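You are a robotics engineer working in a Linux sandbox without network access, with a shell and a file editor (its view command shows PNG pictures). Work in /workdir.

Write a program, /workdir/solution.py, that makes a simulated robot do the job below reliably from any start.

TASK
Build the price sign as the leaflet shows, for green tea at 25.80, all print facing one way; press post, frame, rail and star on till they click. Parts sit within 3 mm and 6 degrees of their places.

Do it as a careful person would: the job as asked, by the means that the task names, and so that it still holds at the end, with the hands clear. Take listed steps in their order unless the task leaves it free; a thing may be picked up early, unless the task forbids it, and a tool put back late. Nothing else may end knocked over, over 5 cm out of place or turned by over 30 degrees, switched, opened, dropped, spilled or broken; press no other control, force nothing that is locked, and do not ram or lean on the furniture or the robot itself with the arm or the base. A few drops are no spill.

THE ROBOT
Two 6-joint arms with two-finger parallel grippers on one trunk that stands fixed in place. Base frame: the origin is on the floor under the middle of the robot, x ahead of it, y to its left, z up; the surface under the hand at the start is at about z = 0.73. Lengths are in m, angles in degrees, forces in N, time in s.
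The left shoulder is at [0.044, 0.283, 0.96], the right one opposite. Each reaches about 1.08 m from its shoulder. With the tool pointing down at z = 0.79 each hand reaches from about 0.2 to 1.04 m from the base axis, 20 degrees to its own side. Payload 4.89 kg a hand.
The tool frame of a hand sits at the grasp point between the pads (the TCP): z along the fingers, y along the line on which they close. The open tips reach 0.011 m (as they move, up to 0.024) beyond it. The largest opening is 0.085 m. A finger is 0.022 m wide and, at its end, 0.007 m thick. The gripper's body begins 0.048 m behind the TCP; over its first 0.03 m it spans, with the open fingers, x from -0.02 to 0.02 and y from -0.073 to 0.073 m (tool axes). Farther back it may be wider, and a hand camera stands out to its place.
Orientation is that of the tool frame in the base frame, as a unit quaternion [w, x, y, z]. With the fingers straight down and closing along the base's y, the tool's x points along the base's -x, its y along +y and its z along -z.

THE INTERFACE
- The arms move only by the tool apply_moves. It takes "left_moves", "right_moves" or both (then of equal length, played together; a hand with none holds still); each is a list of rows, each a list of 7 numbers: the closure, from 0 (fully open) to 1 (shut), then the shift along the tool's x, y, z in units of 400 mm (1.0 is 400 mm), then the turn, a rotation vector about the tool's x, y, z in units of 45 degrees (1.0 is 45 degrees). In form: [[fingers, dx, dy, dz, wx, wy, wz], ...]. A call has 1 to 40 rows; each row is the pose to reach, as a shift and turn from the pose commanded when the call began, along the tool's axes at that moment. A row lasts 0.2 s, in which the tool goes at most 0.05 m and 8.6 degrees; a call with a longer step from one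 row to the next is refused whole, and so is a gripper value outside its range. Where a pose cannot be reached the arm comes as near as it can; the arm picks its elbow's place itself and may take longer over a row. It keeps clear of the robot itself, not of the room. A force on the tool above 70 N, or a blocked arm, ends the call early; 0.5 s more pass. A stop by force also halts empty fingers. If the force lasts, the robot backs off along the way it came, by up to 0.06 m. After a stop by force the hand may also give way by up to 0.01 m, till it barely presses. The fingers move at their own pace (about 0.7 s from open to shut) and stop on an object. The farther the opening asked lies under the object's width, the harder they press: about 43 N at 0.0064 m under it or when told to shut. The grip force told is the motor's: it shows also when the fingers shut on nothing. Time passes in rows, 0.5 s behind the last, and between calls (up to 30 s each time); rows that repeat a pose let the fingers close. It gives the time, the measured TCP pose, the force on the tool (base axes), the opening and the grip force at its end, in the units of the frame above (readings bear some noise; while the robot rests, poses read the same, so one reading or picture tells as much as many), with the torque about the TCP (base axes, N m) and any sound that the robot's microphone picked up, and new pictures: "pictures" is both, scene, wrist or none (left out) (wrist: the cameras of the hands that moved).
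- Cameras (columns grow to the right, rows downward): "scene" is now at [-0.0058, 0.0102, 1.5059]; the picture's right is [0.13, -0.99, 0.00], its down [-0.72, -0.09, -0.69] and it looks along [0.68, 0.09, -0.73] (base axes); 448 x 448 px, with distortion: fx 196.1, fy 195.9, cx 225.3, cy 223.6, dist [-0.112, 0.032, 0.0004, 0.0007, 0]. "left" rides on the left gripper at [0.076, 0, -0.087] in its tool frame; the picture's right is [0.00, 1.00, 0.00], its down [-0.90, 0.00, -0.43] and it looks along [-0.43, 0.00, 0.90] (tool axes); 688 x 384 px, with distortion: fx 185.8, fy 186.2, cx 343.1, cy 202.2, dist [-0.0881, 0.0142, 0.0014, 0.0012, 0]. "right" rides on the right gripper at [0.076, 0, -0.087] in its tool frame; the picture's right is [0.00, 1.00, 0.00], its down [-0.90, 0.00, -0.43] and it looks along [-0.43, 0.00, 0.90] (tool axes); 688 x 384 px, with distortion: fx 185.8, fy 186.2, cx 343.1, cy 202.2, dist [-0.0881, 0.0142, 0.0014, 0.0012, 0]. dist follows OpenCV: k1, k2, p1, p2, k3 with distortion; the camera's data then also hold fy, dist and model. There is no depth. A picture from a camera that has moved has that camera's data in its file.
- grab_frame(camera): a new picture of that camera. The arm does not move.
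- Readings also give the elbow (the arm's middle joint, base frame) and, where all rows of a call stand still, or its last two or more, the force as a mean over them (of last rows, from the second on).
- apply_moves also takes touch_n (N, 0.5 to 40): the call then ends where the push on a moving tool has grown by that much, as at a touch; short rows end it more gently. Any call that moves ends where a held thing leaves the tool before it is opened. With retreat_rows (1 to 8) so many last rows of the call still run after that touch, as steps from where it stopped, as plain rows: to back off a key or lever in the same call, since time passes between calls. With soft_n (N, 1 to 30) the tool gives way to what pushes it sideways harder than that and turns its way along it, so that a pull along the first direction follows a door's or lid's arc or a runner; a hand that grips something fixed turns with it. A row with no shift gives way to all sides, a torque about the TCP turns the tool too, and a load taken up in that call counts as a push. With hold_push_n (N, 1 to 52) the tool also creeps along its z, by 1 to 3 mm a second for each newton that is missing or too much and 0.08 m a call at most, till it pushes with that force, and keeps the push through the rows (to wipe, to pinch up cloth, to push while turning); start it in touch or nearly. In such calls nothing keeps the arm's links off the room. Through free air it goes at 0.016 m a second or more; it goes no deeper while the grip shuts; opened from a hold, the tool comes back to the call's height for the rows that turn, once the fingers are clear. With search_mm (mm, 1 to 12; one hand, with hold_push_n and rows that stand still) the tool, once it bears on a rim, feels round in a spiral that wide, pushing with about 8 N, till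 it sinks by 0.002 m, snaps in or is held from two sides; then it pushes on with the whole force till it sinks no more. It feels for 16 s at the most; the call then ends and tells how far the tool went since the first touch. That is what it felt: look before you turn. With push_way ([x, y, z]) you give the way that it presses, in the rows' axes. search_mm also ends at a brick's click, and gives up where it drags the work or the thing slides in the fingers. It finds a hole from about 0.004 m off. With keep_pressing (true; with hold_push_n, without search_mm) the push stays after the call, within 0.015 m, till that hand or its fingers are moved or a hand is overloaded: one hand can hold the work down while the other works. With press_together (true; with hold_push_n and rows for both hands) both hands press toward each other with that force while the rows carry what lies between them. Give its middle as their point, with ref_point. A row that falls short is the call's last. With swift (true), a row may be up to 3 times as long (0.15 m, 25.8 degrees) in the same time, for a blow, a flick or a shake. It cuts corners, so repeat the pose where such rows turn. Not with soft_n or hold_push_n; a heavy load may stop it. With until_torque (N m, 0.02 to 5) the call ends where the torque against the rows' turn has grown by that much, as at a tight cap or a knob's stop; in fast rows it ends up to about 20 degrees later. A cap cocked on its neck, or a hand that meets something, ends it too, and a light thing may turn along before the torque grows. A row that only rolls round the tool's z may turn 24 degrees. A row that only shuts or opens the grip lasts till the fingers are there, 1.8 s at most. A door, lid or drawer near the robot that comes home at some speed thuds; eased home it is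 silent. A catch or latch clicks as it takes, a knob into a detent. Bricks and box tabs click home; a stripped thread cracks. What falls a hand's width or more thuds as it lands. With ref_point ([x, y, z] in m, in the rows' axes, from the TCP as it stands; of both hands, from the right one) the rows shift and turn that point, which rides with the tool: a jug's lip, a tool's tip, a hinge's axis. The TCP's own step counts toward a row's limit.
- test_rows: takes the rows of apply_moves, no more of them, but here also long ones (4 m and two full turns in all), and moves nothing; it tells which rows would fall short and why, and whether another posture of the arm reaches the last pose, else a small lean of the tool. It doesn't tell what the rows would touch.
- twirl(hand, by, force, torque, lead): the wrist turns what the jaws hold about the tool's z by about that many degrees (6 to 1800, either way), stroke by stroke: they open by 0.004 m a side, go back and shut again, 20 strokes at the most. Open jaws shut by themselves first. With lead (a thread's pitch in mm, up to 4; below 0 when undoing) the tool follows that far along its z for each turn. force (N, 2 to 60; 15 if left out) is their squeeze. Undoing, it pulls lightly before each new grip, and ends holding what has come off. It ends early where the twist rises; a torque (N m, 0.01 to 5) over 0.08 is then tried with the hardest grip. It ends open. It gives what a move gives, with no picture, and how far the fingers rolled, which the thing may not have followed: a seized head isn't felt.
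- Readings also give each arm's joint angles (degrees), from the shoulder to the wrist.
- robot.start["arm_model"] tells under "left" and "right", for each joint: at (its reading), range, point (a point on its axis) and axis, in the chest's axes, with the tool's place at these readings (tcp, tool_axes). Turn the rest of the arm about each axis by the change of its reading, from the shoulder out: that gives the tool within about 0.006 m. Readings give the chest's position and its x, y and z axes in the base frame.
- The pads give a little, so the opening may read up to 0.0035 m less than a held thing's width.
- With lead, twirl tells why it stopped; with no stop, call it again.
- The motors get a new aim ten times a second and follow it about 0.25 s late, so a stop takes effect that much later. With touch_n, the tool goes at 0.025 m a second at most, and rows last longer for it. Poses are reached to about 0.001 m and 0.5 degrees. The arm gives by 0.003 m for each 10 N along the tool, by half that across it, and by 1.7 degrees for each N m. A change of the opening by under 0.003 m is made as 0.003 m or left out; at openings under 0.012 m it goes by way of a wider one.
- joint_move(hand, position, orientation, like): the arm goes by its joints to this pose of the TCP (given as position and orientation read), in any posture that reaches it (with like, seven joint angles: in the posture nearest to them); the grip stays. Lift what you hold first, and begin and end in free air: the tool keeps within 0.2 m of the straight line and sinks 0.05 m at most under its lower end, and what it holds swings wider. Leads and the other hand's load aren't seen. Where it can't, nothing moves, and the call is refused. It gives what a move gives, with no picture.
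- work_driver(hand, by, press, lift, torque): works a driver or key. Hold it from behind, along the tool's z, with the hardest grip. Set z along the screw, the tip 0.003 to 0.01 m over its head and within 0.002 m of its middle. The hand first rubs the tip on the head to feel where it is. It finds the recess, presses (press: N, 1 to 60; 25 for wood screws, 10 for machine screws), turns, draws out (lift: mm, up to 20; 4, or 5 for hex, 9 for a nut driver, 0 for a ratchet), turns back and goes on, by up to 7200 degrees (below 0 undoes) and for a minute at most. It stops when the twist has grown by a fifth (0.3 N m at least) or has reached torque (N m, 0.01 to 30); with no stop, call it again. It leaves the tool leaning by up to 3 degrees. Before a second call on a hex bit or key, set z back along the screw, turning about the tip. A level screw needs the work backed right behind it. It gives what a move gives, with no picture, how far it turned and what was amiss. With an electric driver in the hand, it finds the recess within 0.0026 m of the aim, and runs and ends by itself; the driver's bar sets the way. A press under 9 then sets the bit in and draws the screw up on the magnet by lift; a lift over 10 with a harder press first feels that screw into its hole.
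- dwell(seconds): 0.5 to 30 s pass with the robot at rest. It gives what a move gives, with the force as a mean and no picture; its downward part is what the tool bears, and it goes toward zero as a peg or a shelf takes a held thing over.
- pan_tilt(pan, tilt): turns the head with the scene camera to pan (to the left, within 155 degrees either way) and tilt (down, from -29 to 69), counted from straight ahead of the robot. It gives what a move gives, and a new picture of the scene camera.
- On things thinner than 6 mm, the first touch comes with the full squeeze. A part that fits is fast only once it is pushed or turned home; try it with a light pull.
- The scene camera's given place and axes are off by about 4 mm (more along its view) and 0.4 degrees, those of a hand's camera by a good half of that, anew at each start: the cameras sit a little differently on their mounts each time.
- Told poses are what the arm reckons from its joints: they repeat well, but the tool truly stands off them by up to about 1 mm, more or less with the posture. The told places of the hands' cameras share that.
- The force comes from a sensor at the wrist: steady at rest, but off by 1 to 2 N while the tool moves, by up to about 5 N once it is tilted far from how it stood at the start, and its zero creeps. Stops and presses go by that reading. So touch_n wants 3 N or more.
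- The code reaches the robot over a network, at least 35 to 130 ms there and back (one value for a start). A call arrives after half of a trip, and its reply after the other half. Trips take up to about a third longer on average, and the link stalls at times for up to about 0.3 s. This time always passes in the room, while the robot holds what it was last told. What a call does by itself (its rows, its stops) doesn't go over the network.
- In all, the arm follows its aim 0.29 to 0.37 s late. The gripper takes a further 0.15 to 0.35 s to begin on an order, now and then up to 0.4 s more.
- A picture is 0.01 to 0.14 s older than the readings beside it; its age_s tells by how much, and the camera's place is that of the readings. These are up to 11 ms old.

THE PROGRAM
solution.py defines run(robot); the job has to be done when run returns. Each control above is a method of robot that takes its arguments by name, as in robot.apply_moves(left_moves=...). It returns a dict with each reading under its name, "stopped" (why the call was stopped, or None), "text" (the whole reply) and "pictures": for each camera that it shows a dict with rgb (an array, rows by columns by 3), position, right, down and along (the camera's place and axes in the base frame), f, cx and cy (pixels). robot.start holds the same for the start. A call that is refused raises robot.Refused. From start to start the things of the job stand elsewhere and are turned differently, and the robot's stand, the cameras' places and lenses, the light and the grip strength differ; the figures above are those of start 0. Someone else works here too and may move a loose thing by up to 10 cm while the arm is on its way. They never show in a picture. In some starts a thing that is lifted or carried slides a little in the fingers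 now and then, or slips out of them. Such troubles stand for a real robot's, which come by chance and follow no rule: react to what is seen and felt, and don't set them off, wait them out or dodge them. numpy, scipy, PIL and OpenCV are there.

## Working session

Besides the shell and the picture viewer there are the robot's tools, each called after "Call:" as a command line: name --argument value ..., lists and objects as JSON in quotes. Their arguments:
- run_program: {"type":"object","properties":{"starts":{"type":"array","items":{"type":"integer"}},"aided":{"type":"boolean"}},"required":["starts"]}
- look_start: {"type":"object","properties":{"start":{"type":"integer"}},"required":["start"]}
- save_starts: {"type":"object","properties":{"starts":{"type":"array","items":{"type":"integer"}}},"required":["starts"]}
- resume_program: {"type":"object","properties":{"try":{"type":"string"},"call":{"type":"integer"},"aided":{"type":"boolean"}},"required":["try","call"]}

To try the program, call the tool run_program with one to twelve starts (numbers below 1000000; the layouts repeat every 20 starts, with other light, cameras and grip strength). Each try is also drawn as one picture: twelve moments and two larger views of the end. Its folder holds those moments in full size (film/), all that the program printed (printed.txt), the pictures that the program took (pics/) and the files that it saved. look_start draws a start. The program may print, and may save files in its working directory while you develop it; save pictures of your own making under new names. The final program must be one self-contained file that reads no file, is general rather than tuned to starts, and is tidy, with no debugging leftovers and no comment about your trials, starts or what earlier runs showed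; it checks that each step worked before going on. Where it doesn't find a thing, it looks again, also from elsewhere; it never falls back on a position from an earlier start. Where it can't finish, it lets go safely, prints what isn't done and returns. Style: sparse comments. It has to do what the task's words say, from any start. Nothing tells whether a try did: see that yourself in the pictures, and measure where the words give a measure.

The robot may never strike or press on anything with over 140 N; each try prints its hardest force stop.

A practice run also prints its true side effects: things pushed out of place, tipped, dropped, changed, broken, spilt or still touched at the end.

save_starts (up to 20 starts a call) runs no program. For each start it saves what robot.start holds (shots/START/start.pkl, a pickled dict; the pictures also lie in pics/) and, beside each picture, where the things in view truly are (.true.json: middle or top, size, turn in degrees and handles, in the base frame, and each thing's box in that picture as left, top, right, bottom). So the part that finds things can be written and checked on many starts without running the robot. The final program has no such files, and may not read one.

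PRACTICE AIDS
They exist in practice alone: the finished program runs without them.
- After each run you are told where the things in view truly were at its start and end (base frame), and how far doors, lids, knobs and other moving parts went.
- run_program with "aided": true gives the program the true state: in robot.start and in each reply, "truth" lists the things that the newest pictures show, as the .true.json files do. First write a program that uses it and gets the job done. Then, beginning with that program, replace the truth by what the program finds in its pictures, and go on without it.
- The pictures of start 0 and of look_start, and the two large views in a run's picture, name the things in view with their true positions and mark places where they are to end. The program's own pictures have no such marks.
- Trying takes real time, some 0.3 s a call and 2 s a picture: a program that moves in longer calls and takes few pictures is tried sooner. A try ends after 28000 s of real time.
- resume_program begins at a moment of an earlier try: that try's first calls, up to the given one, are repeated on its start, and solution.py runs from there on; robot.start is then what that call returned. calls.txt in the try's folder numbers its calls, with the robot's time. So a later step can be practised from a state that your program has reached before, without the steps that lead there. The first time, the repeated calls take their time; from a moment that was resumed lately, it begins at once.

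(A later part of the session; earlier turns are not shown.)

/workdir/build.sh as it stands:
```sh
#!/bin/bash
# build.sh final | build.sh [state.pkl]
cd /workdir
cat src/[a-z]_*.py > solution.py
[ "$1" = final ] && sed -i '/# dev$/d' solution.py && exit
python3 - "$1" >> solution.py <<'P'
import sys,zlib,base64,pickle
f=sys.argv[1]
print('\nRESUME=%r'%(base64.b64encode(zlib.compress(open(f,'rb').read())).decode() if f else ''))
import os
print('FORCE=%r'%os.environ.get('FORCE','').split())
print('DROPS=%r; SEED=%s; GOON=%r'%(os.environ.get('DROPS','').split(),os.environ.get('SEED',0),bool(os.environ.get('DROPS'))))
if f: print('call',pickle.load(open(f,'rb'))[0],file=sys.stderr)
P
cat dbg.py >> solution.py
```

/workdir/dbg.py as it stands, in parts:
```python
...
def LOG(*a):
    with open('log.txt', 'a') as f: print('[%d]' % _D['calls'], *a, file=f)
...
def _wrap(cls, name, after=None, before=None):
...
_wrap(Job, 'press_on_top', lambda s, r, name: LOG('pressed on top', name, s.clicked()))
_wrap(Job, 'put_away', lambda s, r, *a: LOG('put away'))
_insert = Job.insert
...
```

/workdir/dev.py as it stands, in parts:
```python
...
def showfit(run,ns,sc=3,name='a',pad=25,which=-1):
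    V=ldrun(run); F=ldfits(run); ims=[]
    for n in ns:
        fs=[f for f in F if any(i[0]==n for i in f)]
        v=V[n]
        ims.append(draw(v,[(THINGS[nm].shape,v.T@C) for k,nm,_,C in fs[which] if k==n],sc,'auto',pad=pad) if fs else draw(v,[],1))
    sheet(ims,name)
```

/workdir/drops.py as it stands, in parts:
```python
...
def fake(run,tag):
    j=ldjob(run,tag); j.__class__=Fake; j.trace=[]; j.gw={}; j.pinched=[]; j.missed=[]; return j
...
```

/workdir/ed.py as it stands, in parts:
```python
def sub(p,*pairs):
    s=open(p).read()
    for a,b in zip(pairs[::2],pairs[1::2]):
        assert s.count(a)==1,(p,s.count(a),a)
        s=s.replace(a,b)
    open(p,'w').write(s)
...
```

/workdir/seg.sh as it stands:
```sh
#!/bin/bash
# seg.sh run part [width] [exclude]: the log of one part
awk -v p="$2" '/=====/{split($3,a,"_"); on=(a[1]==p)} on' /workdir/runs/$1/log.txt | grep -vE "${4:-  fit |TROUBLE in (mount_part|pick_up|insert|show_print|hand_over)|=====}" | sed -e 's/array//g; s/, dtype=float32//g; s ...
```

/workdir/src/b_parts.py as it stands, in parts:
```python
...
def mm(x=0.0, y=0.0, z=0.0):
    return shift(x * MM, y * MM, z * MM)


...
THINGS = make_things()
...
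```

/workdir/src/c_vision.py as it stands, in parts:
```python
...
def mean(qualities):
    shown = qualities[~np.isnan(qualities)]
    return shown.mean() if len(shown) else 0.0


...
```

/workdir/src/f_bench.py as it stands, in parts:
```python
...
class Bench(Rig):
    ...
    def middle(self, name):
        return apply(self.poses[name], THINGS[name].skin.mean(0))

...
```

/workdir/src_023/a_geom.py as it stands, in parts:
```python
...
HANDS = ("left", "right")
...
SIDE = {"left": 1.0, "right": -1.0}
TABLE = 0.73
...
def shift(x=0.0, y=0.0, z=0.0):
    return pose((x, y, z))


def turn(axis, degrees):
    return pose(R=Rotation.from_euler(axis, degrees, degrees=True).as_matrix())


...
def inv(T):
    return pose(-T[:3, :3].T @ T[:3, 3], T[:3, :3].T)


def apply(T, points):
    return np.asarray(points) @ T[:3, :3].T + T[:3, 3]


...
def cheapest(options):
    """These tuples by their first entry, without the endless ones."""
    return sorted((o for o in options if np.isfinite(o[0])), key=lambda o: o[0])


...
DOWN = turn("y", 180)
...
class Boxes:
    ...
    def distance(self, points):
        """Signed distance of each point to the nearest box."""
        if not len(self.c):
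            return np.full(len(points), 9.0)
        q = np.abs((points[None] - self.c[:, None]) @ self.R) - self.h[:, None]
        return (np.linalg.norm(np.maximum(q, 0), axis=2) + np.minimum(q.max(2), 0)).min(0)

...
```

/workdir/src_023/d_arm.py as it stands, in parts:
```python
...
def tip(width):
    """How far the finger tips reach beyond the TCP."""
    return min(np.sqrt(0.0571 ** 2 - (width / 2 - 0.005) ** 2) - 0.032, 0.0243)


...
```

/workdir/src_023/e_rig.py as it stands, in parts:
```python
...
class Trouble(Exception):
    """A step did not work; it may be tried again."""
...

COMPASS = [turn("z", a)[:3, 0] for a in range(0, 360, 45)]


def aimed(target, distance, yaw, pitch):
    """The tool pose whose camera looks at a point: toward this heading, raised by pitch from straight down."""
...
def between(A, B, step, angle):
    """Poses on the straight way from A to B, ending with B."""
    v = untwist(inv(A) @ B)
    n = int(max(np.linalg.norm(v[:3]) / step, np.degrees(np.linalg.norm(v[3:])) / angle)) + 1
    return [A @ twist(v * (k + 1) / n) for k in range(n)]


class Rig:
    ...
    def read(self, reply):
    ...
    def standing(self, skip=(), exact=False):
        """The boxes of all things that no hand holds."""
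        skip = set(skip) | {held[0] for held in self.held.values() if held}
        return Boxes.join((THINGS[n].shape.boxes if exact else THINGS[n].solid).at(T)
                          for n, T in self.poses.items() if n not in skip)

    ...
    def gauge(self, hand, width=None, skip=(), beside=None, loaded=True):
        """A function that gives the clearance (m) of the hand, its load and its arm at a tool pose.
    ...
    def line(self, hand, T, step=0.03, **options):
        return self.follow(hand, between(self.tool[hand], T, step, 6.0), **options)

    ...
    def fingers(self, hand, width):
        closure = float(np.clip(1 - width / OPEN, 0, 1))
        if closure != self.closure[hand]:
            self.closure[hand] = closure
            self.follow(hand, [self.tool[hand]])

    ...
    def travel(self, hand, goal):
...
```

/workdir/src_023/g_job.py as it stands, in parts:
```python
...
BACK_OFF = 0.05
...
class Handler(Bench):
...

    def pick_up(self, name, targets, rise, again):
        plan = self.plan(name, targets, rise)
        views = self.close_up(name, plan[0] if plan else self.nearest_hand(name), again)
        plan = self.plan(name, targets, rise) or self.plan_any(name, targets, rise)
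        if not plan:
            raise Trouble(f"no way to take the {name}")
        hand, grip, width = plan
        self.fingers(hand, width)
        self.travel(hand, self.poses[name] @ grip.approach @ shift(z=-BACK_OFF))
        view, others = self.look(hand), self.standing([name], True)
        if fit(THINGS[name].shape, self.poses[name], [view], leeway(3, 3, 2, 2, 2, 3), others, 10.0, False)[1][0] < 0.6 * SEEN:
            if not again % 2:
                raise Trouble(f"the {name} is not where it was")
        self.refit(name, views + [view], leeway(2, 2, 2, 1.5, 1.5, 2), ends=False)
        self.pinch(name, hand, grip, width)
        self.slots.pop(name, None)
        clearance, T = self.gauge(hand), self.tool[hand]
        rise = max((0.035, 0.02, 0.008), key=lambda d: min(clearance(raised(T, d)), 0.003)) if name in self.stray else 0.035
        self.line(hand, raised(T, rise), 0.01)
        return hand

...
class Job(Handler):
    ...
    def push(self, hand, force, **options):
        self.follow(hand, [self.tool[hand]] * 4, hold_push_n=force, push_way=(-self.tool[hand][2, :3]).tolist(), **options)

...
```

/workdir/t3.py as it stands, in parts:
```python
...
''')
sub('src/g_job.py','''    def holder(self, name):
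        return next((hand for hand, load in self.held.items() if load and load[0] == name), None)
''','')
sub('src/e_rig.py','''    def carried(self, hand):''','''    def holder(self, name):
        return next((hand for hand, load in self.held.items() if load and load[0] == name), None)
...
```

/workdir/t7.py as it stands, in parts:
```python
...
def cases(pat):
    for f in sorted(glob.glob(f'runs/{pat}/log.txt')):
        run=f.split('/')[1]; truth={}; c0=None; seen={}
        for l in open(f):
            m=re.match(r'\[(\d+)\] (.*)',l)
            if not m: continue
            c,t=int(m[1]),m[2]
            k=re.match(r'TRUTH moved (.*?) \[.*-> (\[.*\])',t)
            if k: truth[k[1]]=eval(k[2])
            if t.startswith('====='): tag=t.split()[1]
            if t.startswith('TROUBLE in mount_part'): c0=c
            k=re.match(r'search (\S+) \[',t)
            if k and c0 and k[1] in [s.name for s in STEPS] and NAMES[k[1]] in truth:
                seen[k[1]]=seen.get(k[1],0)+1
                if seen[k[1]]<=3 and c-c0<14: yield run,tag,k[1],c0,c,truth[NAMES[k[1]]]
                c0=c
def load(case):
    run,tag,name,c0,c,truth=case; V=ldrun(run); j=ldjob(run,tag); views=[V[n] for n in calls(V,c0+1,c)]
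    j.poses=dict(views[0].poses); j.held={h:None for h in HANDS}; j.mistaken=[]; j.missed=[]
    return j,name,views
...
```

```bash
cd /workdir && python3 - <<'E'
exec(open('ed.py').read())
sub('src/e_rig.py','''COMPASS = [turn("z", a)[:3, 0] for a in range(0, 360, 45)]


''','')
sub('src/g_job.py','''    def pick_up(self, name, targets, rise, again):
''','''    def pushes(self, name):
        """Free pushes on a part, first those that leave the most room round it: the tips' start and their shift."""
        points, others, found = apply(self.poses[name], THINGS[name].skin), self.standing([name]), []
        flat = np.c_[points[:, :2], np.full(len(points), TABLE + 0.004)]
        least = min(others.distance(points).min(), 0) - 0.002
        for yaw, aside, length in itertools.product(range(0, 360, 15), (0, 0.03, -0.03), (0.025, 0.05, 0.1)):
            lane = shift(*points.mean(0)[:2]) @ turn("z", yaw) @ shift(y=aside)
            met = [p for p in apply(inv(lane), points) if abs(p[1]) < 0.011]
            way = lane[:3, 0] * length
            inside = np.all(np.abs((flat + way)[:, :2] - self.area.mean(1)) < np.ptp(self.area, axis=1) / 2 - 0.01)
            if met and inside and all(others.distance(points + s * way).min() > least for s in (0.25, 0.5, 0.75, 1)):
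                x, _, z = min(met, key=lambda p: p[0])
                room = min(others.distance(flat + way).min(), 0.04)
                found.append((0.1 * (length + abs(aside)) - room, lane @ shift(x - 0.018, 0, max(z - 0.008, TABLE + 0.001)),
                              lane[:3, 0] * (length + 0.007)))
        return [push[1:] for push in cheapest(found)]

    def nudge(self, name):
        """Pushes a fallen part that cannot be pinched toward open table, with the shut fingers."""
        gauges = {h: (self.gauge(h, 0.0), self.gauge(h, 0.0, [name])) for h in HANDS}
        for (start, way), tilt, hand, yaw in itertools.product(self.pushes(name), (0, 30, -30), HANDS, (0, 90, 180, 270)):
            T = start @ turn("z", yaw) @ mm(z=abs(tilt) / 5) @ turn("y", tilt) @ DOWN @ shift(z=-tip(0))
            (whole, rest), back = gauges[hand], shift(z=-BACK_OFF)
            if (all(whole(P) > 0.0005 for P in between(T, T @ back, 0.02, 5) + [T])
                    and all(rest(shift(*s * way) @ P) > 0.0005 for s in (0.25, 0.5, 0.75, 1) for P in (T, T @ back))):
                self.fingers(hand, 0.0)
                self.travel(hand, T @ back)
                self.line(hand, T, 0.005, touch_n=6)
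                self.line(hand, shift(*way) @ self.tool[hand], 0.005, touch_n=8)
                self.line(hand, self.tool[hand] @ back)
                return

    def pick_up(self, name, targets, rise, again):
''','''        if not plan:
            raise Trouble(f"no way to take the {name}")
''','''        if not plan or again == 4 and name in self.stray:
            if again and name in self.stray:
                self.nudge(name)
            raise Trouble(f"no way to take the {name}")
''')
sub('dbg.py',"_wrap(Job, 'put_away'","_wrap(Job, 'nudge', lambda s, r, name: LOG('nudged', name, s.tool['left'][:3, 3], s.tool['right'][:3, 3]))\n_wrap(Job, 'put_away'")
E
cat > /tmp/s5.py <<'E'
__name__='t9'; exec(open('drops.py').read())
D=pickle.load(open('drops.pkl','rb'))
def show(j,name):
    for h in HANDS: j.tool[h]=shift(0.4,0.4*SIDE[h],1.08)@DOWN
    t=time.time(); P=j.pushes(name); j.trace=[]
    try: j.nudge(name)
    except Trouble as e: print(e)
    print(name,j.middle(name),len(P),P and (P[0][0][:3,3],P[0][1]),'%.1fs'%(time.time()-t))
    low=[(h,T) for h,T in j.trace if T[2,3]<0.80]
    if low: print('  ',low[0][0],[apply(T,[0,0,tip(0)]).round(3) for h,T in (low[0],low[len(low)//2],low[-1])],low[0][1][:3,2].round(2))
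for i in (82,83,7,49,90):
    run,name,T=D[i]; j=fake(run,name); j.poses[name]=T; show(j,name)
j=fake('023_start69','card_1'); show(j,'card')
E
OMP_NUM_THREADS=1 python3 /tmp/s5.py
```

```text
card [ 0.5206 -0.1305  0.7422] 105 (array([ 0.5533, -0.0739,  0.7426]), array([-0.0535, -0.0927,  0.    ])) 8.4s
   right [array([ 0.608, -0.072,  0.776]), array([ 0.574, -0.098,  0.749]), array([ 0.551, -0.163,  0.77 ])] [-0.43  0.25 -0.87]
card [0.7437 0.2277 0.7539] 12 (array([0.7073, 0.3636, 0.7353]), array([ 0.0083, -0.0309,  0.    ])) 3.0s
   left [array([0.744, 0.358, 0.777]), array([0.744, 0.358, 0.761]), array([0.744, 0.335, 0.761])] [ 0.    0.5  -0.87]
2 [ 0.5849 -0.2903  0.733 ] 120 (array([ 0.6173, -0.309 ,  0.731 ]), array([-0.0494,  0.0285,  0.    ])) 3.3s
   right [array([ 0.597, -0.302,  0.776]), array([ 0.606, -0.312,  0.737]), array([ 0.564, -0.269,  0.759])] [ 0.35 -0.35 -0.87]
. [ 0.543  -0.1335  0.737 ] 159 (array([ 0.5046, -0.1335,  0.736 ]), array([0.032, 0.   , 0.   ])) 1.1s
   left [array([ 0.505, -0.134,  0.772]), array([ 0.505, -0.134,  0.736]), array([ 0.537, -0.134,  0.761])] [ 0.  0. -1.]
yuan [ 0.4367 -0.1415  0.7475] 150 (array([ 0.4063, -0.1415,  0.757 ]), array([0.032, 0.   , 0.   ])) 1.6s
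   left [array([ 0.406, -0.142,  0.775]), array([ 0.415, -0.142,  0.757]), array([ 0.438, -0.142,  0.757])] [ 0.  0. -1.]
card [0.481  0.1218 0.7396] 84 (array([0.5561, 0.1652, 0.7378]), array([-0.0277, -0.016 ,  0.    ])) 5.0s
   left [array([0.556, 0.165, 0.774]), array([0.556, 0.165, 0.738]), array([0.528, 0.149, 0.763])] [-0. -0. -1.]
```

```bash
cd /workdir; ./build.sh runs/023_start69/state_card_1.pkl; ls runs/023_start74/*.pkl runs/023_start63/*.pkl | tr '\n' ' '; head -c 300 runs/023_start69/calls.txt
```

```text
runs/023_start63/fits.pkl runs/023_start63/state_..pkl runs/023_start63/state_0.pkl runs/023_start63/state_2.pkl runs/023_start63/state_5.pkl runs/023_start63/state_8.pkl runs/023_start63/state_card.pkl runs/023_start63/state_end.pkl runs/023_start63/state_frame.pkl runs/023_start63/state_post.pkl runs/023_start63/state_rail.pkl runs/023_start63/state_star.pkl runs/023_start63/state_star_3.pkl runs/023_start63/state_yuan.pkl runs/023_start63/views.pkl runs/023_start74/fits.pkl runs/023_start74/state_..pkl runs/023_start74/state_0.pkl runs/023_start74/state_2.pkl runs/023_start74/state_5.pkl runs/023_start74/state_8.pkl runs/023_start74/state_card.pkl runs/023_start74/state_end.pkl runs/023_start74/state_frame.pkl runs/023_start74/state_post.pkl runs/023_start74/state_rail.pkl runs/023_start74/state_star.pkl runs/023_start74/state_yuan.pkl runs/023_start74/state_yuan_1.pkl runs/023_start74/state_yuan_2.pkl runs/023_start74/state_yuan_3.pkl runs/023_start74/state_yuan_4.pkl runs/023_start74/state_yuan_5.pkl runs/023_start74/state_yuan_6.pkl runs/023_start74/views.pkl 1 2.5 s apply_moves
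2 4.1 s apply_moves
3 4.3 s grab_frame
4 6.4 s apply_moves
5 6.5 s grab_frame
6 8.2 s apply_moves
7 8.2 s grab_frame
8 11.3 s apply_moves
9 11.3 s grab_frame
10 14.2 s apply_moves
11 16.6 s apply_moves
12 16.8 s grab_frame
13 18.5 s apply_moves
14 18.6 s grab_frame
15 21.4 s applcall 648
```

Call:
resume_program --try "023_start69" --call 648 --aided true

```text
start 69: the program ran to its end; ended at 1543 s after 161 calls; force stops 0; side effects: none; picture: runs/024_start69/film.png
truly, at the start (base frame, m): sign foot middle [0.588, 0.004, 0.746], turned -85.0 degrees; figure eight tile middle [0.489, -0.144, 0.768], turned -88.0 degrees; point tile middle [0.492, -0.252, 0.768], turned -88.0 degrees; figure two tile middle [0.493, -0.306, 0.768], turned -88.0 degrees; figure zero tile middle [0.545, -0.163, 0.79], turned -88.0 degrees; white currency tile middle [0.547, -0.221, 0.79], turned -88.0 degrees; figure five tile middle [0.55, -0.337, 0.79], turned -88.0 degrees; green tea card middle [0.59, 0.329, 0.766], turned -92.0 degrees; sign post middle [0.538, 0.146, 0.74], turned -149.0 degrees; sign frame middle [0.683, 0.311, 0.813], turned -94.0 degrees; top rail middle [0.464, 0.278, 0.743], turned 89.0 degrees; orange star middle [0.648, -0.316, 0.772], turned -98.0 degrees; figure nine tile middle [0.549, -0.279, 0.79], turned -88.0 degrees; figure six tile middle [0.495, -0.36, 0.768], turned -88.0 degrees; tile rack middle [0.52, -0.251, 0.752], turned -88.0 degrees; post rack middle [0.653, -0.282, 0.742], turned -98.0 degrees
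truly, at the end (base frame, m): sign foot middle [0.45, 0.007, 0.746], turned -180.0 degrees; figure eight tile middle [0.439, 0.023, 0.856], turned 180.0 degrees; point tile middle [0.47, 0.023, 0.856], turned 180.0 degrees; figure two tile middle [0.544, 0.023, 0.856], turned -179.0 degrees; figure zero tile middle [0.396, 0.023, 0.856], turned -180.0 degrees; white currency tile middle [0.355, 0.023, 0.856], turned -180.0 degrees; figure five tile middle [0.5, 0.023, 0.856], turned -180.0 degrees; green tea card middle [0.45, -0.008, 0.918], turned 180.0 degrees; sign post middle [0.45, 0.007, 0.779], turned 0.0 degrees; sign frame middle [0.45, 0.007, 0.874], turned 180.0 degrees; top rail middle [0.45, -0.007, 0.953], turned 180.0 degrees; orange star middle [0.45, -0.007, 0.987], turned -180.0 degrees; figure six tile middle [0.494, -0.36, 0.768], turned -87.0 degrees; figure nine tile middle [0.547, -0.279, 0.79], turned -87.0 degrees; peach tea card middle [0.54, 0.33, 0.766], turned -91.0 degrees; figure three tile middle [0.486, -0.199, 0.768], turned -87.0 degrees
```

```bash
cd /workdir; ./seg.sh 024_start69 card 170 | head -50
```

```text
[652] refit card 0.33 [480.5 121.  738.7] yaw -1.5 lean 106.8 truth [0.48, 0.122, 0.74] 178.0
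[652] print card False [([0., 0.]), ([0., 0.]), ([-0.12, -0.12]), ([-0.12, -0.12])]
[661] search card [0.75 0.75 0.11 0.1  0.1  0.11 0.09 0.1  1.03 1.04 1.03 1.03 0.76 0.02] [480.8 121.7 739.8] yaw 177.8 lean 72.8 truth [0.48, 0.122, 0.74] 178.0
[661] found again card stray [480.8 121.7 739.8] yaw -2.2 lean 107.2 truth [0.48, 0.122, 0.74] 178.0
[665] refit card 0.41 [481.2 122.1 740.3] yaw -2.1 lean 106.9 truth [0.48, 0.122, 0.74] 178.0
[665] print card False [([0., 0.]), ([0., 0.]), ([-0.12, -0.12]), ([-0.12, -0.12])]
[669] TRUTH moved green tea card [0.48, 0.122, 0.74] 178.0 -> [0.479, 0.117, 0.732] 177.0 90
[670] nudged card [0.53 0.15 0.81] [ 0.4  -0.4   1.08]
[679] search card [0.52 0.52 0.1  0.13 0.1  0.09 0.09 0.09 0.63 0.6  0.61 0.61 0.7  0.57] None
[688] search card [0.61 0.61 0.15 0.15 0.1  0.1  0.09 0.09 0.52 0.54 0.58 0.58 0.52 0.84] [479.1 116.7 734.1] yaw -2.9 lean 84.7 truth [0.479, 0.117, 0.732] 177.0
[688] found again card stray [479.1 116.7 734.1] yaw -2.9 lean 84.7 truth [0.479, 0.117, 0.732] 177.0
[692] refit card 0.35 [479.2 117.  732.1] yaw -3.0 lean 90.0 truth [0.479, 0.117, 0.732] 177.0
[692] print card False [([0., 0.]), ([0., 0.]), ([-0.12, -0.12]), ([-0.12, -0.12])]
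[695] refit card 0.36 [479.5 117.  732.1] yaw 177.0 lean 90.0 truth [0.479, 0.117, 0.732] 177.0
[698] took card left cost 1.71 open 67 width 56.4 [-0.6 -0.4  1.9]
[700]    reply {} stopped in row 25 (left hand): the held thing left the tool
[701] TROUBLE in travel the card has left the left hand
[701] TROUBLE in meet the card has left the left hand
[701] TROUBLE in meet the card has left the left hand
[712] search card [0.27 0.27 0.15 0.14 0.2  0.14 0.19 0.13 0.96 0.94 0.69 0.66 0.67 0.66] [ 672.7 -110.8  765.8] yaw 15.7 lean 75.1 truth [0.675, -0.11, 0.764] -164.0
[712] found again card stray [ 672.7 -110.8  765.8] yaw 15.7 lean 75.1 truth [0.675, -0.11, 0.764] -164.0
[716] refit card 0.54 [ 672.7 -110.8  764.7] yaw 15.9 lean 74.3 truth [0.675, -0.11, 0.764] -164.0
[716] print card True [([0.52, 0.48]), ([-0.36, -0.26]), ([0., 0.]), ([0., 0.])]
[719] refit card 0.59 [ 672.9 -110.4  764.4] yaw -163.8 lean 74.2 truth [0.675, -0.11, 0.764] -164.0
[722] took card right cost 1.50 open 76 width 56.0 [-0.4 -0.1  0.4]
[725] met right 0 tool [ 0.66 -0.03  1.07] z [ 0.9   0.31 -0.32]
[728] refit card 0.65 [ 660.8    0.4 1068.9] yaw -71.8 lean 18.6 truth [0.661, 0.001, 1.07] -71.0
[728] refit card 0.63 [ 660.7    0.4 1069. ] yaw -72.2 lean 18.6 truth [0.661, 0.001, 1.07] -71.0
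[728] refit card 0.00 [ 660.7    0.4 1069. ] yaw -72.2 lean 18.6 truth [0.661, 0.001, 1.07] -71.0
[728] refit card 0.00 [ 660.7    0.4 1069. ] yaw -72.2 lean 18.6 truth [0.661, 0.001, 1.07] -71.0
[728] refit card 0.00 [ 660.7    0.4 1069. ] yaw -72.2 lean 18.6 truth [0.661, 0.001, 1.07] -71.0
[728] refit card 0.00 [ 660.7    0.4 1069. ] yaw -72.2 lean 18.6 truth [0.661, 0.001, 1.07] -71.0
[728] refit card 0.00 [ 660.7    0.4 1069. ] yaw -72.2 lean 18.6 truth [0.661, 0.001, 1.07] -71.0
[730] refit card 0.63 [ 661.1    0.4 1068.9] yaw -71.6 lean 18.9 truth [0.661, 0.001, 1.071] -71.0
[730] refit card 0.60 [ 661.1    0.4 1069. ] yaw -71.8 lean 19.0 truth [0.661, 0.001, 1.071] -71.0
[730] refit card 0.00 [ 661.1    0.4 1069. ] yaw -71.8 lean 19.0 truth [0.661, 0.001, 1.071] -71.0
[730] refit card 0.00 [ 661.1    0.4 1069. ] yaw -71.8 lean 19.0 truth [0.661, 0.001, 1.071] -71.0
[730] refit card 0.00 [ 661.1    0.4 1069. ] yaw -71.8 lean 19.0 truth [0.661, 0.001, 1.071] -71.0
[730] refit card 0.00 [ 661.1    0.4 1069. ] yaw -71.8 lean 19.0 truth [0.661, 0.001, 1.071] -71.0
[730] refit card 0.00 [ 661.1    0.4 1069. ] yaw -71.8 lean 19.0 truth [0.661, 0.001, 1.071] -71.0
[733] took card left cost 1.20 open 24 width 4.0 [-0.8 -0.7  0.5]
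[736] handed over to left {'left': 0.004, 'right': 0.0655}
[749] touch card off goal [ 0.12  0.21 -0.3 ] force [-1.4 -0.8  1.8] width 4.0 True
[752] shows card True [449.2  -8.3 919.4] yaw -179.9 lean 0.3 truth [0.45, -0.007, 0.918] 180.0
```

```bash
cd /workdir; cat mkstate.py; ./seg.sh 023_start69 post 190 "TROUBLE in (mount_part|pick_up|show_print|hand_over)|=====" | cut -c1-190 | head -70
```

```text
# mkstate.py run tag view call name  -> /tmp/st.pkl : state right after a drop
exec(open('dev.py').read())
run,tag,n,call,name=sys.argv[1:6]
_,k,st=pickle.load(open(f'runs/{run}/state_{tag}.pkl','rb')); v=ldrun(run)[int(n)]
st['poses']=dict(v.poses); st['slots'].pop(name,None); st['closure']={h:0.5 for h in HANDS}; st['held']={h:None for h in HANDS}; st['first_lost']=name
pickle.dump((int(call),int(n),st),open('/tmp/st.pkl','wb'))
[58]   fit post@19:0.64 [ 2.5 -1.8 -3.9  0.1 -0.1 -0.2]
[58]   fit post@19:0.67 [ 0.2 -0.1 -0.  -0.  -0.  -0. ]
[58] refit post 0.67 [538.9 145.6 740. ] yaw -51.5 lean 90.0 truth [0.538, 0.146, 0.74] -149.0
[61]   fit post@20:0.68 [-0.4  0.3  0.4 -0.5  1.2  0.1]
[61]   fit post@19:0.64 post@20:0.66 [-0.2  0.2  0.2 -0.4  0.4 -0. ]
[61]   fit post@19:0.64 post@20:0.64 [ 0.  -0.   0.1 -0.   0.   0.2]
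[61] refit post 0.64 [538.7 145.9 740.1] yaw -133.1 lean 90.0 truth [0.538, 0.146, 0.74] -149.0
[64] took post left cost 0.51 open 40 width 19.9 [-0.1  0.   0.1]
[68] met left 0 tool [0.64 0.01 0.89] z [ 0.84 -0.2  -0.51]
[72]   fit post@21:0.39 post@22:0.77 [-1.8  0.5  0.9  0.7 -0.7  0.2]
[72] refit post 0.58 [658.2   1.1 890.8] yaw -12.9 lean 30.1 truth [0.66, 0.001, 0.889] 166.0
[72]   fit post@21:0.33 post@22:0.32 [ 0.9 -0.2  1.1  0.4 -2.8  0.6]
[72] refit post 0.33 [663.3  -0.2 888.7] yaw -12.5 lean 40.0 truth [0.66, 0.001, 0.889] 166.0
[72]   fit post@21:0.39 post@22:0.67 [ 5.5 -1.4 -0.9  0.9  3.1 -0. ]
[72] refit post 0.53 [662.5  -0.2 890.8] yaw -13.2 lean 21.9 truth [0.66, 0.001, 0.889] 166.0
[72]   fit post@21:0.38 post@22:0.09 [ 4.5 -2.6 -1.2  1.6 -1.5 -1.4]
[72] refit post 0.00 [662.5  -0.2 890.8] yaw -13.2 lean 21.9 truth [0.66, 0.001, 0.889] 166.0
[72]   fit post@21:0.41 post@22:0.04 [-2.5  0.8 -1.6  0.7  0.1  0.5]
[72] refit post 0.00 [662.5  -0.2 890.8] yaw -13.2 lean 21.9 truth [0.66, 0.001, 0.889] 166.0
[72]   fit post@21:0.32 post@22:0.00 [-0.8  0.3  4.2 -0.2 -0.9 -0. ]
[72] refit post 0.00 [662.5  -0.2 890.8] yaw -13.2 lean 21.9 truth [0.66, 0.001, 0.889] 166.0
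[72]   fit post@21:0.47 post@22:0.11 [-0.3  0.5 -0.9 -1.1 -2.4 -1.1]
[72] refit post 0.00 [662.5  -0.2 890.8] yaw -13.2 lean 21.9 truth [0.66, 0.001, 0.889] 166.0
[74]   fit post@21:0.36 post@22:0.74 post@23:0.75 [-0.1  0.  -0.1  0.1  0.2 -0.6]
[74] refit post 0.62 [658.1   1.  890.6] yaw -13.5 lean 30.3 truth [0.66, 0.001, 0.889] 166.0
[74]   fit post@21:0.35 post@22:0.72 post@23:0.69 [ -3.6   0.9   2.4  -2.6 -11.3  -0.4]
[74] refit post 0.59 [658.    1.  890.6] yaw -13.6 lean 30.6 truth [0.66, 0.001, 0.889] 166.0
[74]   fit post@21:0.41 post@22:0.85 post@23:0.83 [ 6.6 -1.8 -1.2  1.   5.6 -0.7]
[74] refit post 0.70 [661.5  -0.1 891. ] yaw -13.5 lean 23.8 truth [0.66, 0.001, 0.889] 166.0
[74]   fit post@21:0.36 post@22:0.08 post@23:0.09 [ 5.8 -2.7 -2.3  1.3 -1.9 -0.8]
[74] refit post 0.00 [661.5  -0.1 891. ] yaw -13.5 lean 23.8 truth [0.66, 0.001, 0.889] 166.0
[74]   fit post@21:0.42 post@22:0.01 post@23:0.03 [-2.4  0.7 -1.1 -0.1 -1.6 -0.8]
[74] refit post 0.00 [661.5  -0.1 891. ] yaw -13.5 lean 23.8 truth [0.66, 0.001, 0.889] 166.0
[74]   fit post@21:0.31 post@22:0.06 post@23:0.11 [-3.7  0.8  3.1 -1.4 -1.2 -1.2]
[74] refit post 0.00 [661.5  -0.1 891. ] yaw -13.5 lean 23.8 truth [0.66, 0.001, 0.889] 166.0
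[74]   fit post@21:0.49 post@22:0.09 post@23:0.11 [ 0.7 -0.4  0.2 -0.2 -0.5  1. ]
[74] refit post 0.00 [661.5  -0.1 891. ] yaw -13.5 lean 23.8 truth [0.66, 0.001, 0.889] 166.0
[77] took post right cost 0.50 open 40 width 19.9 [0.7 0.5 0.3]
[80] handed over to right {'left': 0.0289, 'right': 0.0199}
[86]   fit post@24:0.71 foot@24:0.83 post@25:0.36 foot@25:0.67 [-0.1 -0.1  1.3  0.  -0.   0. ] [-0.  -0.2  1.7  0.  -1.8  0.1] [-1.   0.4 -0.7 -0.  -0.1 -0. ]
[86]   fit post@24:0.71 foot@24:0.83 post@25:0.35 foot@25:0.66 [-0.1 -0.1  1.3  0.  -0.   0. ] [ 0.1  0.   1.5  0.  -1.7  0.1] [-0.9  0.5 -0.7 -0.1 -0.1 -0. ]
[86]   fit post@24:0.72 foot@24:0.83 post@25:0.34 foot@25:0.66 [-0.1 -0.1  1.3  0.  -0.   0.1] [ 0.1 -0.2  1.8  0.  -1.3  0.1] [-0.9  0.4 -0.7 -0.  -0.1 -0. ]
[86]   fit post@24:0.27 foot@24:0.84 post@25:0.36 foot@25:0.66 [ 0.  -0.1  1.3  0.  -0.   0. ] [-0.7 -0.2  1.2  0.  -1.7  0. ] [-0.6  0.4 -0.6 -0.  -0.1 -0.1]
[86]   fit post@24:0.15 foot@24:0.84 post@25:0.07 foot@25:0.63 [ 0.2 -0.1  1.5  0.  -0.   0. ] [ 4.3  0.  13.9  0.   0.7 -0. ] [-0.4  0.5 -0.5 -0.1 -0.  -0. ]
[86]   fit post@24:0.24 foot@24:0.84 post@25:0.42 foot@25:0.66 [ 0.  -0.1  1.4  0.  -0.   0. ] [-3.  -0.2 -0.5  0.  -1.5  0. ] [-0.6  0.5 -0.6 -0.1 -0.1 -0. ]
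[86]   fit post@24:0.75 foot@24:0.84 post@25:0.35 foot@25:0.67 [-0.1 -0.1  1.3  0.  -0.   0. ] [ 0.1 -0.1  1.9  0.  -1.3  0.1] [-0.9  0.4 -0.7 -0.  -0.1 -0. ]
[86]   fit post@24:0.71 foot@24:0.83 post@25:0.36 foot@25:0.67 [-0.1 -0.1  1.3  0.  -0.   0. ] [ 0.1  0.   1.5  0.  -2.   0.1] [-0.9  0.5 -0.7 -0.1 -0.1 -0. ]
[90]   fit post@26:0.75 foot@26:0.87 post@27:0.37 foot@27:0.68 [ 0.3  0.2  1.2  0.  -0.   0. ] [-0.1  0.   2.8  0.  -0.2  0.1] [-0.6  0.3 -0.8 -0.  -0.  -0. ]
[90]   fit post@26:0.75 foot@26:0.87 post@27:0.36 foot@27:0.67 [ 0.3  0.2  1.2  0.  -0.   0.1] [-0.1  0.   2.8  0.  -0.2  0.1] [-0.6  0.3 -0.8 -0.  -0.  -0. ]
[90]   fit post@26:0.71 foot@26:0.87 post@27:0.36 foot@27:0.67 [ 0.3  0.2  1.2  0.  -0.   0.1] [-0.1  0.   2.7  0.  -0.2  0.1] [-0.6  0.3 -0.8 -0.  -0.  -0. ]
[90]   fit post@26:0.76 foot@26:0.87 post@27:0.34 foot@27:0.66 [ 0.3  0.2  1.3  0.  -0.   0.1] [-0.  -0.   2.6  0.  -0.3  0.1] [-0.6  0.3 -0.8 -0.  -0.  -0. ]
[90]   fit post@26:0.24 foot@26:0.87 post@27:0.30 foot@27:0.66 [ 0.4  0.2  1.3  0.  -0.   0.1] [-0.6  0.   2.9  0.   0.1  0.1] [-0.4  0.3 -0.7 -0.  -0.  -0. ]
[90]   fit post@26:0.30 foot@26:0.87 post@27:0.45 foot@27:0.67 [ 0.4  0.2  1.3  0.  -0.   0.1] [-2.8  0.   0.1  0.  -2.4  0.1] [-0.4  0.3 -0.7 -0.  -0.  -0.1]
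[90]   fit post@26:0.72 foot@26:0.87 post@27:0.37 foot@27:0.66 [ 0.3  0.2  1.3  0.  -0.   0.1] [-0.1  0.   2.7  0.  -0.2  0.1] [-0.6  0.3 -0.9 -0.  -0.  -0. ]
[90]   fit post@26:0.75 foot@26:0.87 post@27:0.37 foot@27:0.67 [ 0.3  0.2  1.2  0.  -0.   0.1] [-0.   0.   2.6  0.  -0.2  0.1] [-0.6  0.3 -0.8 -0.  -0.  -0. ]
[94] touch post off goal [-0.04  0.19 19.65] force [-0.9 -1.1  1.7] width 19.9 True
[99]   fit post@28:0.76 foot@28:0.86 post@29:0.35 foot@29:0.64 [-0.  -0.1  1.2  0.  -0.   0. ] [-0.2  0.   2.5  0.  -1.2  0.1] [-1.   0.3 -0.8 -0.  -0.1 -0. ]
[99]   fit post@28:0.75 foot@28:0.86 post@29:0.35 foot@29:0.64 [-0.  -0.1  1.2  0.  -0.   0. ] [-0.2  0.   2.6  0.  -1.1  0.1] [-1.   0.4 -0.8 -0.  -0.1 -0. ]
[99]   fit post@28:0.76 foot@28:0.86 post@29:0.33 foot@29:0.64 [-0.  -0.1  1.3  0.  -0.   0. ] [-0.1  0.   2.7  0.  -0.7  0.1] [-0.9  0.4 -0.8 -0.  -0.1 -0. ]
[99]   fit post@28:0.56 foot@28:0.86 post@29:0.33 foot@29:0.64 [ 0.  -0.1  1.3  0.  -0.   0.1] [-0.2  0.   2.6  0.  -0.6  0.1] [-0.8  0.3 -0.7 -0.  -0.1 -0. ]
[99]   fit post@28:0.73 foot@28:0.86 post@29:0.33 foot@29:0.63 [ 0.1 -0.1  1.3  0.  -0.   0.1] [0.2 0.  3.2 0.  1.  0. ] [-0.8  0.4 -0.8 -0.  -0.1 -0. ]
[99]   fit post@28:0.31 foot@28:0.87 post@29:0.51 foot@29:0.64 [ 0.1 -0.1  1.4  0.  -0.   0.1] [-2.5  0.   0.2  0.  -2.7  0.1] [-0.6  0.4 -0.7 -0.  -0.1 -0.1]
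[99]   fit post@28:0.75 foot@28:0.86 post@29:0.33 foot@29:0.64 [ 0.  -0.1  1.3  0.  -0.   0. ] [-0.1  0.   2.6  0.  -0.7  0.1] [-0.9  0.4 -0.8 -0.  -0.1 -0. ]
[99]   fit post@28:0.74 foot@28:0.86 post@29:0.67 foot@29:0.64 [-0.1 -0.1  1.2  0.  -0.   0. ] [-0.7  0.   1.2  0.  -5.   0.1] [-1.   0.3 -0.7 -0.  -0.1 -0. ]
[103]   fit post@30:0.71 foot@30:0.88 post@31:0.45 foot@31:0.70 [ 0.5  0.1  1.2  0.  -0.   0.1] [-0.8 -0.1  1.8 -0.  -2.6  0. ] [-0.6  0.3 -0.7 -0.  -0.  -0. ]
[103]   fit post@30:0.71 foot@30:0.87 post@31:0.44 foot@31:0.70 [ 0.5  0.   1.2  0.  -0.   0.1] [-0.8 -0.1  1.8 -0.  -2.7  0.1] [-0.5  0.3 -0.6 -0.  -0.  -0. ]
[103]   fit post@30:0.71 foot@30:0.88 post@31:0.45 foot@31:0.70 [ 0.5  0.   1.2  0.  -0.   0.1] [-0.8 -0.1  1.8 -0.  -2.7  0.1] [-0.5  0.3 -0.6 -0.  -0.  -0. ]
[103]   fit post@30:0.68 foot@30:0.88 post@31:0.41 foot@31:0.69 [ 0.5  0.   1.2  0.  -0.   0.1] [-0.8 -0.1  1.7 -0.  -2.6  0. ] [-0.5  0.3 -0.6 -0.  -0.  -0. ]
[103]   fit post@30:0.17 foot@30:0.88 post@31:0.08 foot@31:0.66 [ 0.7  0.1  1.3  0.  -0.   0.1] [ 5.1  0.1 13.8  0.   0.6  0. ] [-0.3  0.3 -0.5 -0.  -0.  -0. ]
[103]   fit post@30:0.72 foot@30:0.87 post@31:0.43 foot@31:0.70 [ 0.5  0.   1.2  0.  -0.   0.1] [-0.8 -0.1  1.8 -0.1 -2.6  0. ] [-0.5  0.3 -0.6 -0.  -0.  -0. ]
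```

```bash
cd /workdir && for d in runs/02[123]*; do echo -n "$(basename $d | cut -c10-): "; awk '/=====/{split($3,a,"_"); on=(a[1]=="post")} on' $d/log.txt | grep -E "touch post|search post off|handed|put away|pushed post|TROUBLE in mount" | sed -E 's/^\[[0-9]+\] //; s/ post off goal \[ *[-0-9.]+ +[-0-9.]+ +([-0-9.]+) *\].*/ \1/; s/handed.*/ho/; s/TROUBLE in mount_part//' | tr '\n' ';'; echo; done; python3 -c "
exec(open('dev.py').read()); showfit('023_start69',[21,22,23,26,27,29],5,pad=20)"
```

```text
40: touch 1.04;pushed -0.36;
41: ho;touch 0.78;pushed -0.62;
42: ho;touch 1.;pushed -0.5;
43: touch 0.62;pushed 0.12;
44: ho;touch 0.99;pushed 0.49;
45: touch 0.42;pushed -1.28;
46: touch 0.86;pushed 0.36;
47: touch 1.8;pushed 0.4;
48: ho;touch 0.22;pushed -1.08;
49: ho;touch 0.32;pushed -0.88;
50: touch 1.88;pushed 0.28;
51: ho;touch 0.6;pushed -0.6;
52: touch 0.4;pushed -0.9;
53: touch 0.21;pushed -0.29;
54: ho;touch 0.74;pushed -0.76;
55: ho;touch -0.3;pushed -1.7;
56: ho;touch 1.43;pushed 0.13;
57:  the post is not where it was; the post has left the right hand;ho;touch 0.86;pushed -0.54;
58:  the post is not where it was;ho;ho;touch 0.38;pushed -0.12;
59: touch 0.13;pushed -1.27;
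60: touch 0.3;pushed -1.3;
62:  the post has left the right hand;touch 0.24;pushed -0.96;
63:  the post has left the left hand;touch 0.29;pushed -1.11;
67: touch 17.39;touch 14.46;search -1.54;pushed -3.14;
69: ho;touch 19.65;touch 19.73;search 18.93; the post does not show in the hand;touch 18.38;touch 18.56;search 18.46;touch 18.29;search 18.69; the post does not go in;touch 17.62;touch 17.71;search 17.81;touch 17.37;search 17.87; the post does not go in;put away;touch 0.27;pushed -1.33;
74: ho;touch 15.32;touch 0.8;pushed -0.7;
```

View /workdir/v/a.png

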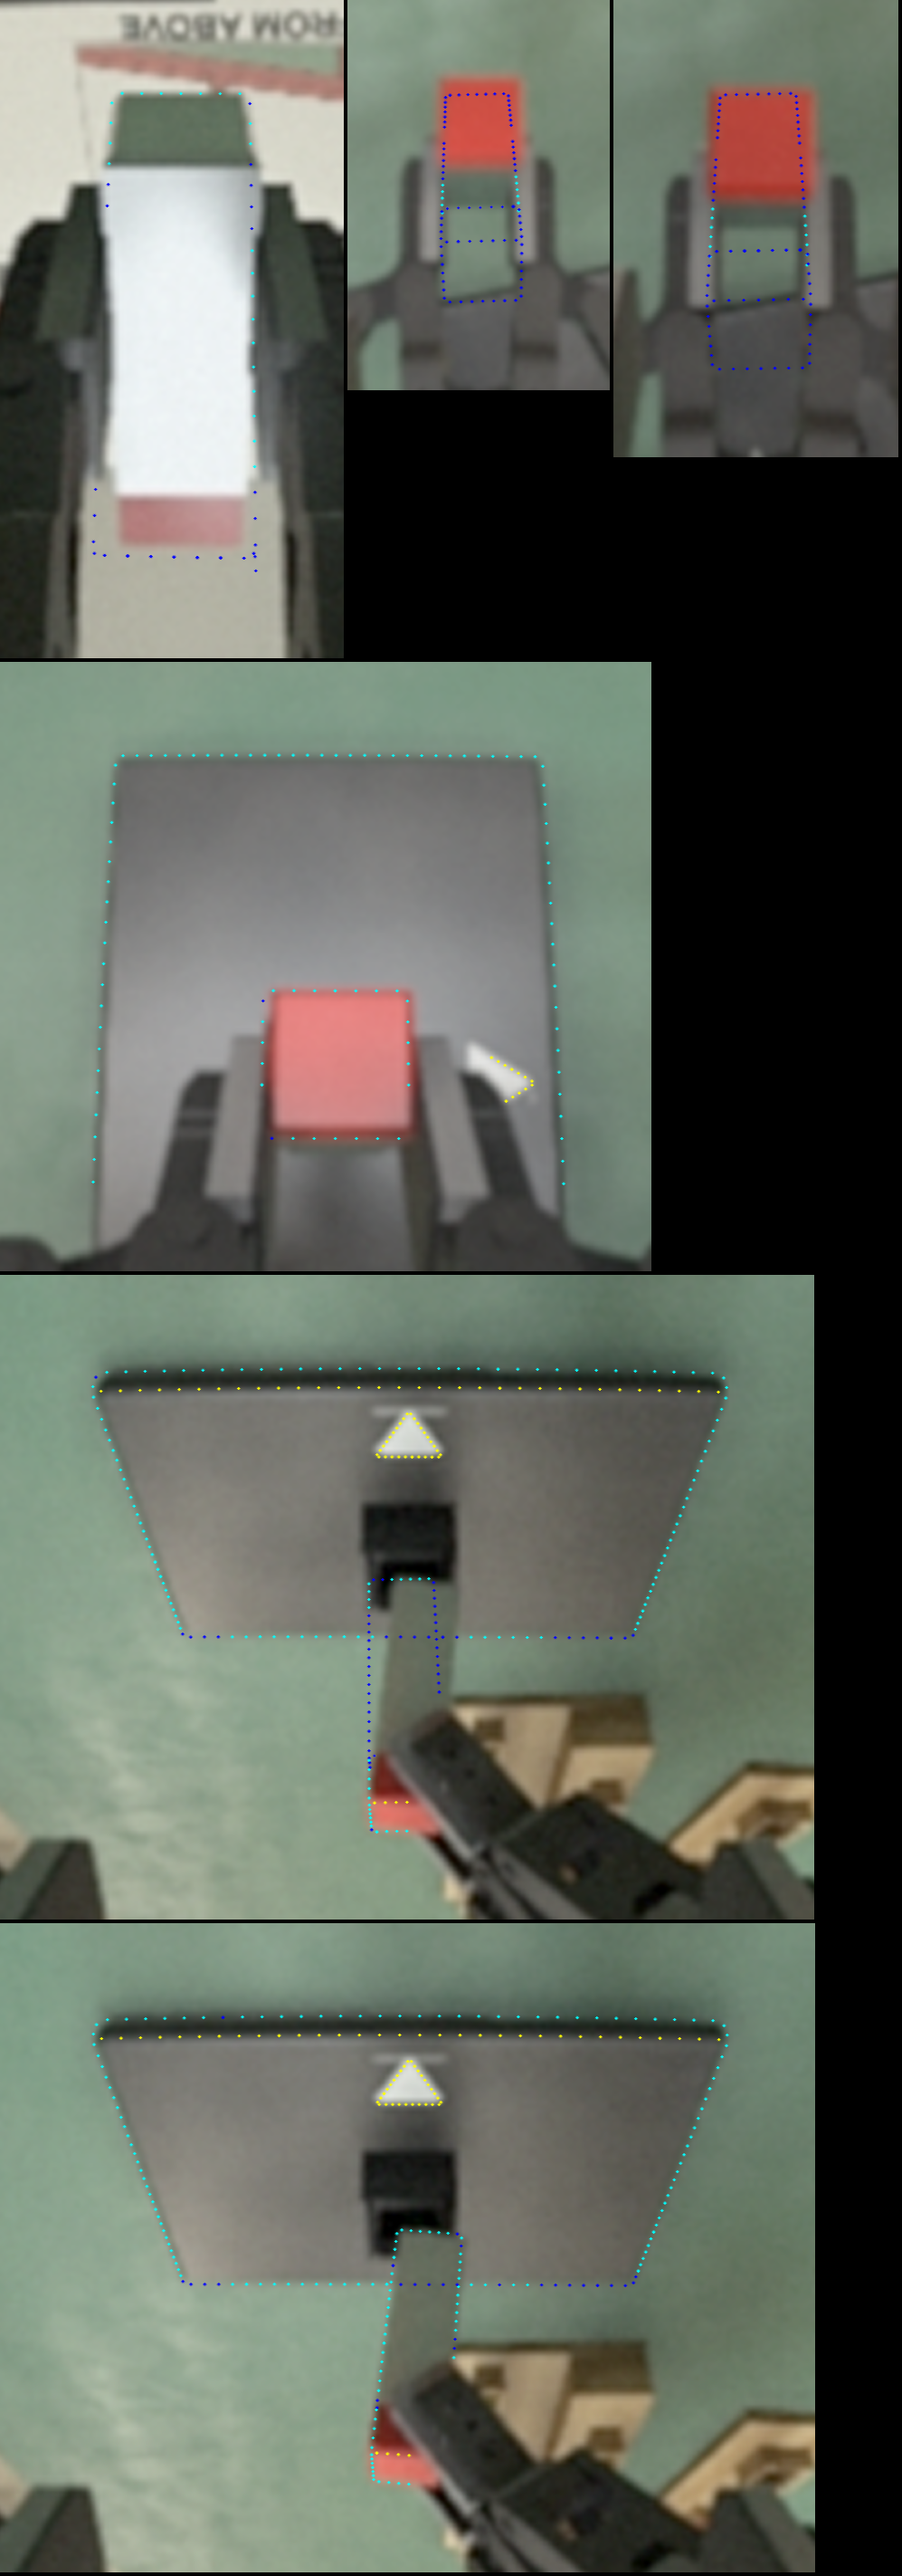

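```bash
cd /workdir; for r in 67 74; do echo "## $r"; ./seg.sh 023_start$r post 170 "TROUBLE in (mount_part|pick_up|show_print|hand_over)|=====|refit post 0.00|post@[0-9]+:0.[01]" | awk '/  fit .*foot@/{if($1!=c){print; c=$1}; next} /  fit /{next} {print}' | head -40; done
```

```text
## 67
[59] refit post 0.58 [726.2 -83.7 740. ] yaw -26.0 lean 90.0 truth [0.726, -0.083, 0.74] 60.0
[62] refit post 0.55 [725.6 -83.6 740.2] yaw -7.4 lean 90.0 truth [0.726, -0.083, 0.74] 60.0
[65] took post right cost 1.30 open 40 width 20.0 [-0.5  0.5 -0.1]
[71]   fit post@21:0.64 foot@21:0.74 post@22:0.56 foot@22:0.77 [-0.4  0.3 -0.5 -0.  -0.  -0.2] [ 0.1  0.3  1.8 -0.1 -0.1  0.2] [ 0.4 -0.7 -0.2  0.   0.  -0. ]
[75]   fit post@23:0.48 foot@23:0.69 post@24:0.66 foot@24:0.78 [-0.1 -0.  -0.4 -0.   0.  -0.2] [-0.8  0.2  1.8 -0.1  0.4  0.1] [ 0.5 -0.3 -0.2  0.   0.1  0. ]
[79] touch post off goal [-0.14  0.06 17.39] force [-0.5  2.5 -0.6] width 20.0 True
[84]   fit post@25:0.45 foot@25:0.70 post@26:0.69 foot@26:0.81 [-0.3  0.3 -0.3 -0.  -0.  -0.2] [-1.9  0.3  2.1 -0.1 -0.1  0.1] [ 0.4 -0.3 -0.6  0.   0.   0. ]
[88]   fit post@27:0.66 foot@27:0.70 post@28:0.66 foot@28:0.81 [-0.2  0.2 -0.6 -0.   0.  -0.2] [ 1.8  0.2  0.6 -0.  -0.2  0.1] [ 0.4 -0.5 -0.1  0.   0.1  0. ]
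[92]   fit post@29:0.65 foot@29:0.70 post@30:0.64 foot@30:0.75 [-0.2  0.3 -0.5 -0.   0.  -0.1] [ 1.4  0.3  0.8 -0.  -0.3  0.1] [ 0.5 -0.5  0.1  0.   0.   0. ]
[96] touch post off goal [ 0.09  0.09 14.46] force [ 0.2  2.2 -0.8] width 20.0 True
[97] TRUTH moved sign foot [0.42, 0.03, 0.746] -180.0 -> [0.425, 0.029, 0.746] -179.0 0
[97]    reply {'hold_push_n': 10, 'push_way': [0.8986817114735333, -0.0022515175228103312, 0.438595613443461], 'search_mm': 4} None [] {}
[97] search post off goal [ 6.19  1.19 -1.54] force [-8.2  6.8  6.1] width 20.0 False
[99]    reply {'hold_push_n': 22, 'push_way': [0.9110486872678669, -0.004483328371836515, 0.4122744100647125]} None [] {'heard': 'snap'}
[99] pushed post off goal [ 5.89 -0.41 -3.14] force [-11.2   3.5  20.2] width 20.0 False
[102] shows post True [420.2  29.6 779. ] yaw -179.6 lean 0.0 truth [0.426, 0.029, 0.779] -89.0
## 74
[60] refit post 0.59 [849.2 -40.4 740. ] yaw -41.8 lean 90.0 truth [0.849, -0.041, 0.74] -99.0
[63] refit post 0.61 [849.1 -40.5 740. ] yaw -16.7 lean 90.0 truth [0.849, -0.041, 0.74] -99.0
[66] took post right cost 1.78 open 31 width 20.1 [-0.2  0.   0.5]
[69] met right 0 tool [ 0.66 -0.02  0.89] z [ 0.58  0.46 -0.68]
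[72] refit post 0.63 [674.3  18.8 890. ] yaw 38.2 lean 59.7 truth [0.675, 0.019, 0.89] -142.0
[72] refit post 0.47 [670.8  19.5 895.7] yaw 45.6 lean 53.8 truth [0.675, 0.019, 0.89] -142.0
[72] refit post 0.39 [658.4   6.  909.2] yaw 71.8 lean 33.2 truth [0.675, 0.019, 0.89] -142.0
[74] refit post 0.64 [674.3  18.9 890.1] yaw 38.0 lean 59.9 truth [0.675, 0.019, 0.89] -142.0
[74] refit post 0.30 [677.4  19.4 885.2] yaw 27.8 lean 66.9 truth [0.675, 0.019, 0.89] -142.0
[74] refit post 0.38 [670.4  16.8 895.3] yaw 47.8 lean 51.6 truth [0.675, 0.019, 0.89] -142.0
[77] took post left cost 0.00 open 40 width 20.1 [ 0.2  0.1 -1.4]
[80] handed over to left {'left': 0.0201, 'right': 0.0288}
[85]   fit post@24:0.47 foot@24:0.98 post@25:0.48 foot@25:0.85 [ 0.3 -0.5  0.4 -0.   0.  -0.2] [ 1.1  0.  -1.3 -0.1  0.1 -0. ] [-0.5  0.2 -1.1 -0.  -0.   0.1]
[89]   fit post@26:0.51 foot@26:0.98 post@27:0.66 foot@27:0.85 [ 0.4 -0.4  0.3 -0.   0.  -0.1] [ 0.7 -0.1 -1.1 -0.  -0.1  0. ] [-0.5  0.3 -0.7 -0.1 -0.   0. ]
[93] touch post off goal [ 0.1   0.04 15.32] force [ 0.5 -1.5  0.4] width 20.1 True
[98]   fit post@28:0.51 foot@28:0.95 post@29:0.66 foot@29:0.82 [ 0.2 -0.4  0.3 -0.   0.  -0. ] [ 0.9 -0.1 -1.   0.   0.1  0. ] [-0.3  0.3 -0.9 -0.1 -0.   0. ]
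[102] touch post off goal [ 0.13 -0.44  0.8 ] force [ 0. -2.  2.] width 20.1 True
[104]    reply {'hold_push_n': 22, 'push_way': [-0.7118980704886568, -0.0010730053240645917, 0.7022819846002754]} None [] {'heard': 'snap'}
[104] pushed post off goal [ 0.83 -0.04 -0.7 ] force [-1.2 -0.1 19.8] width 20.1 False
[107] shows post True [445.2  23.3 779.8] yaw 179.8 lean 0.0 truth [0.445, 0.024, 0.779] 0.0
```

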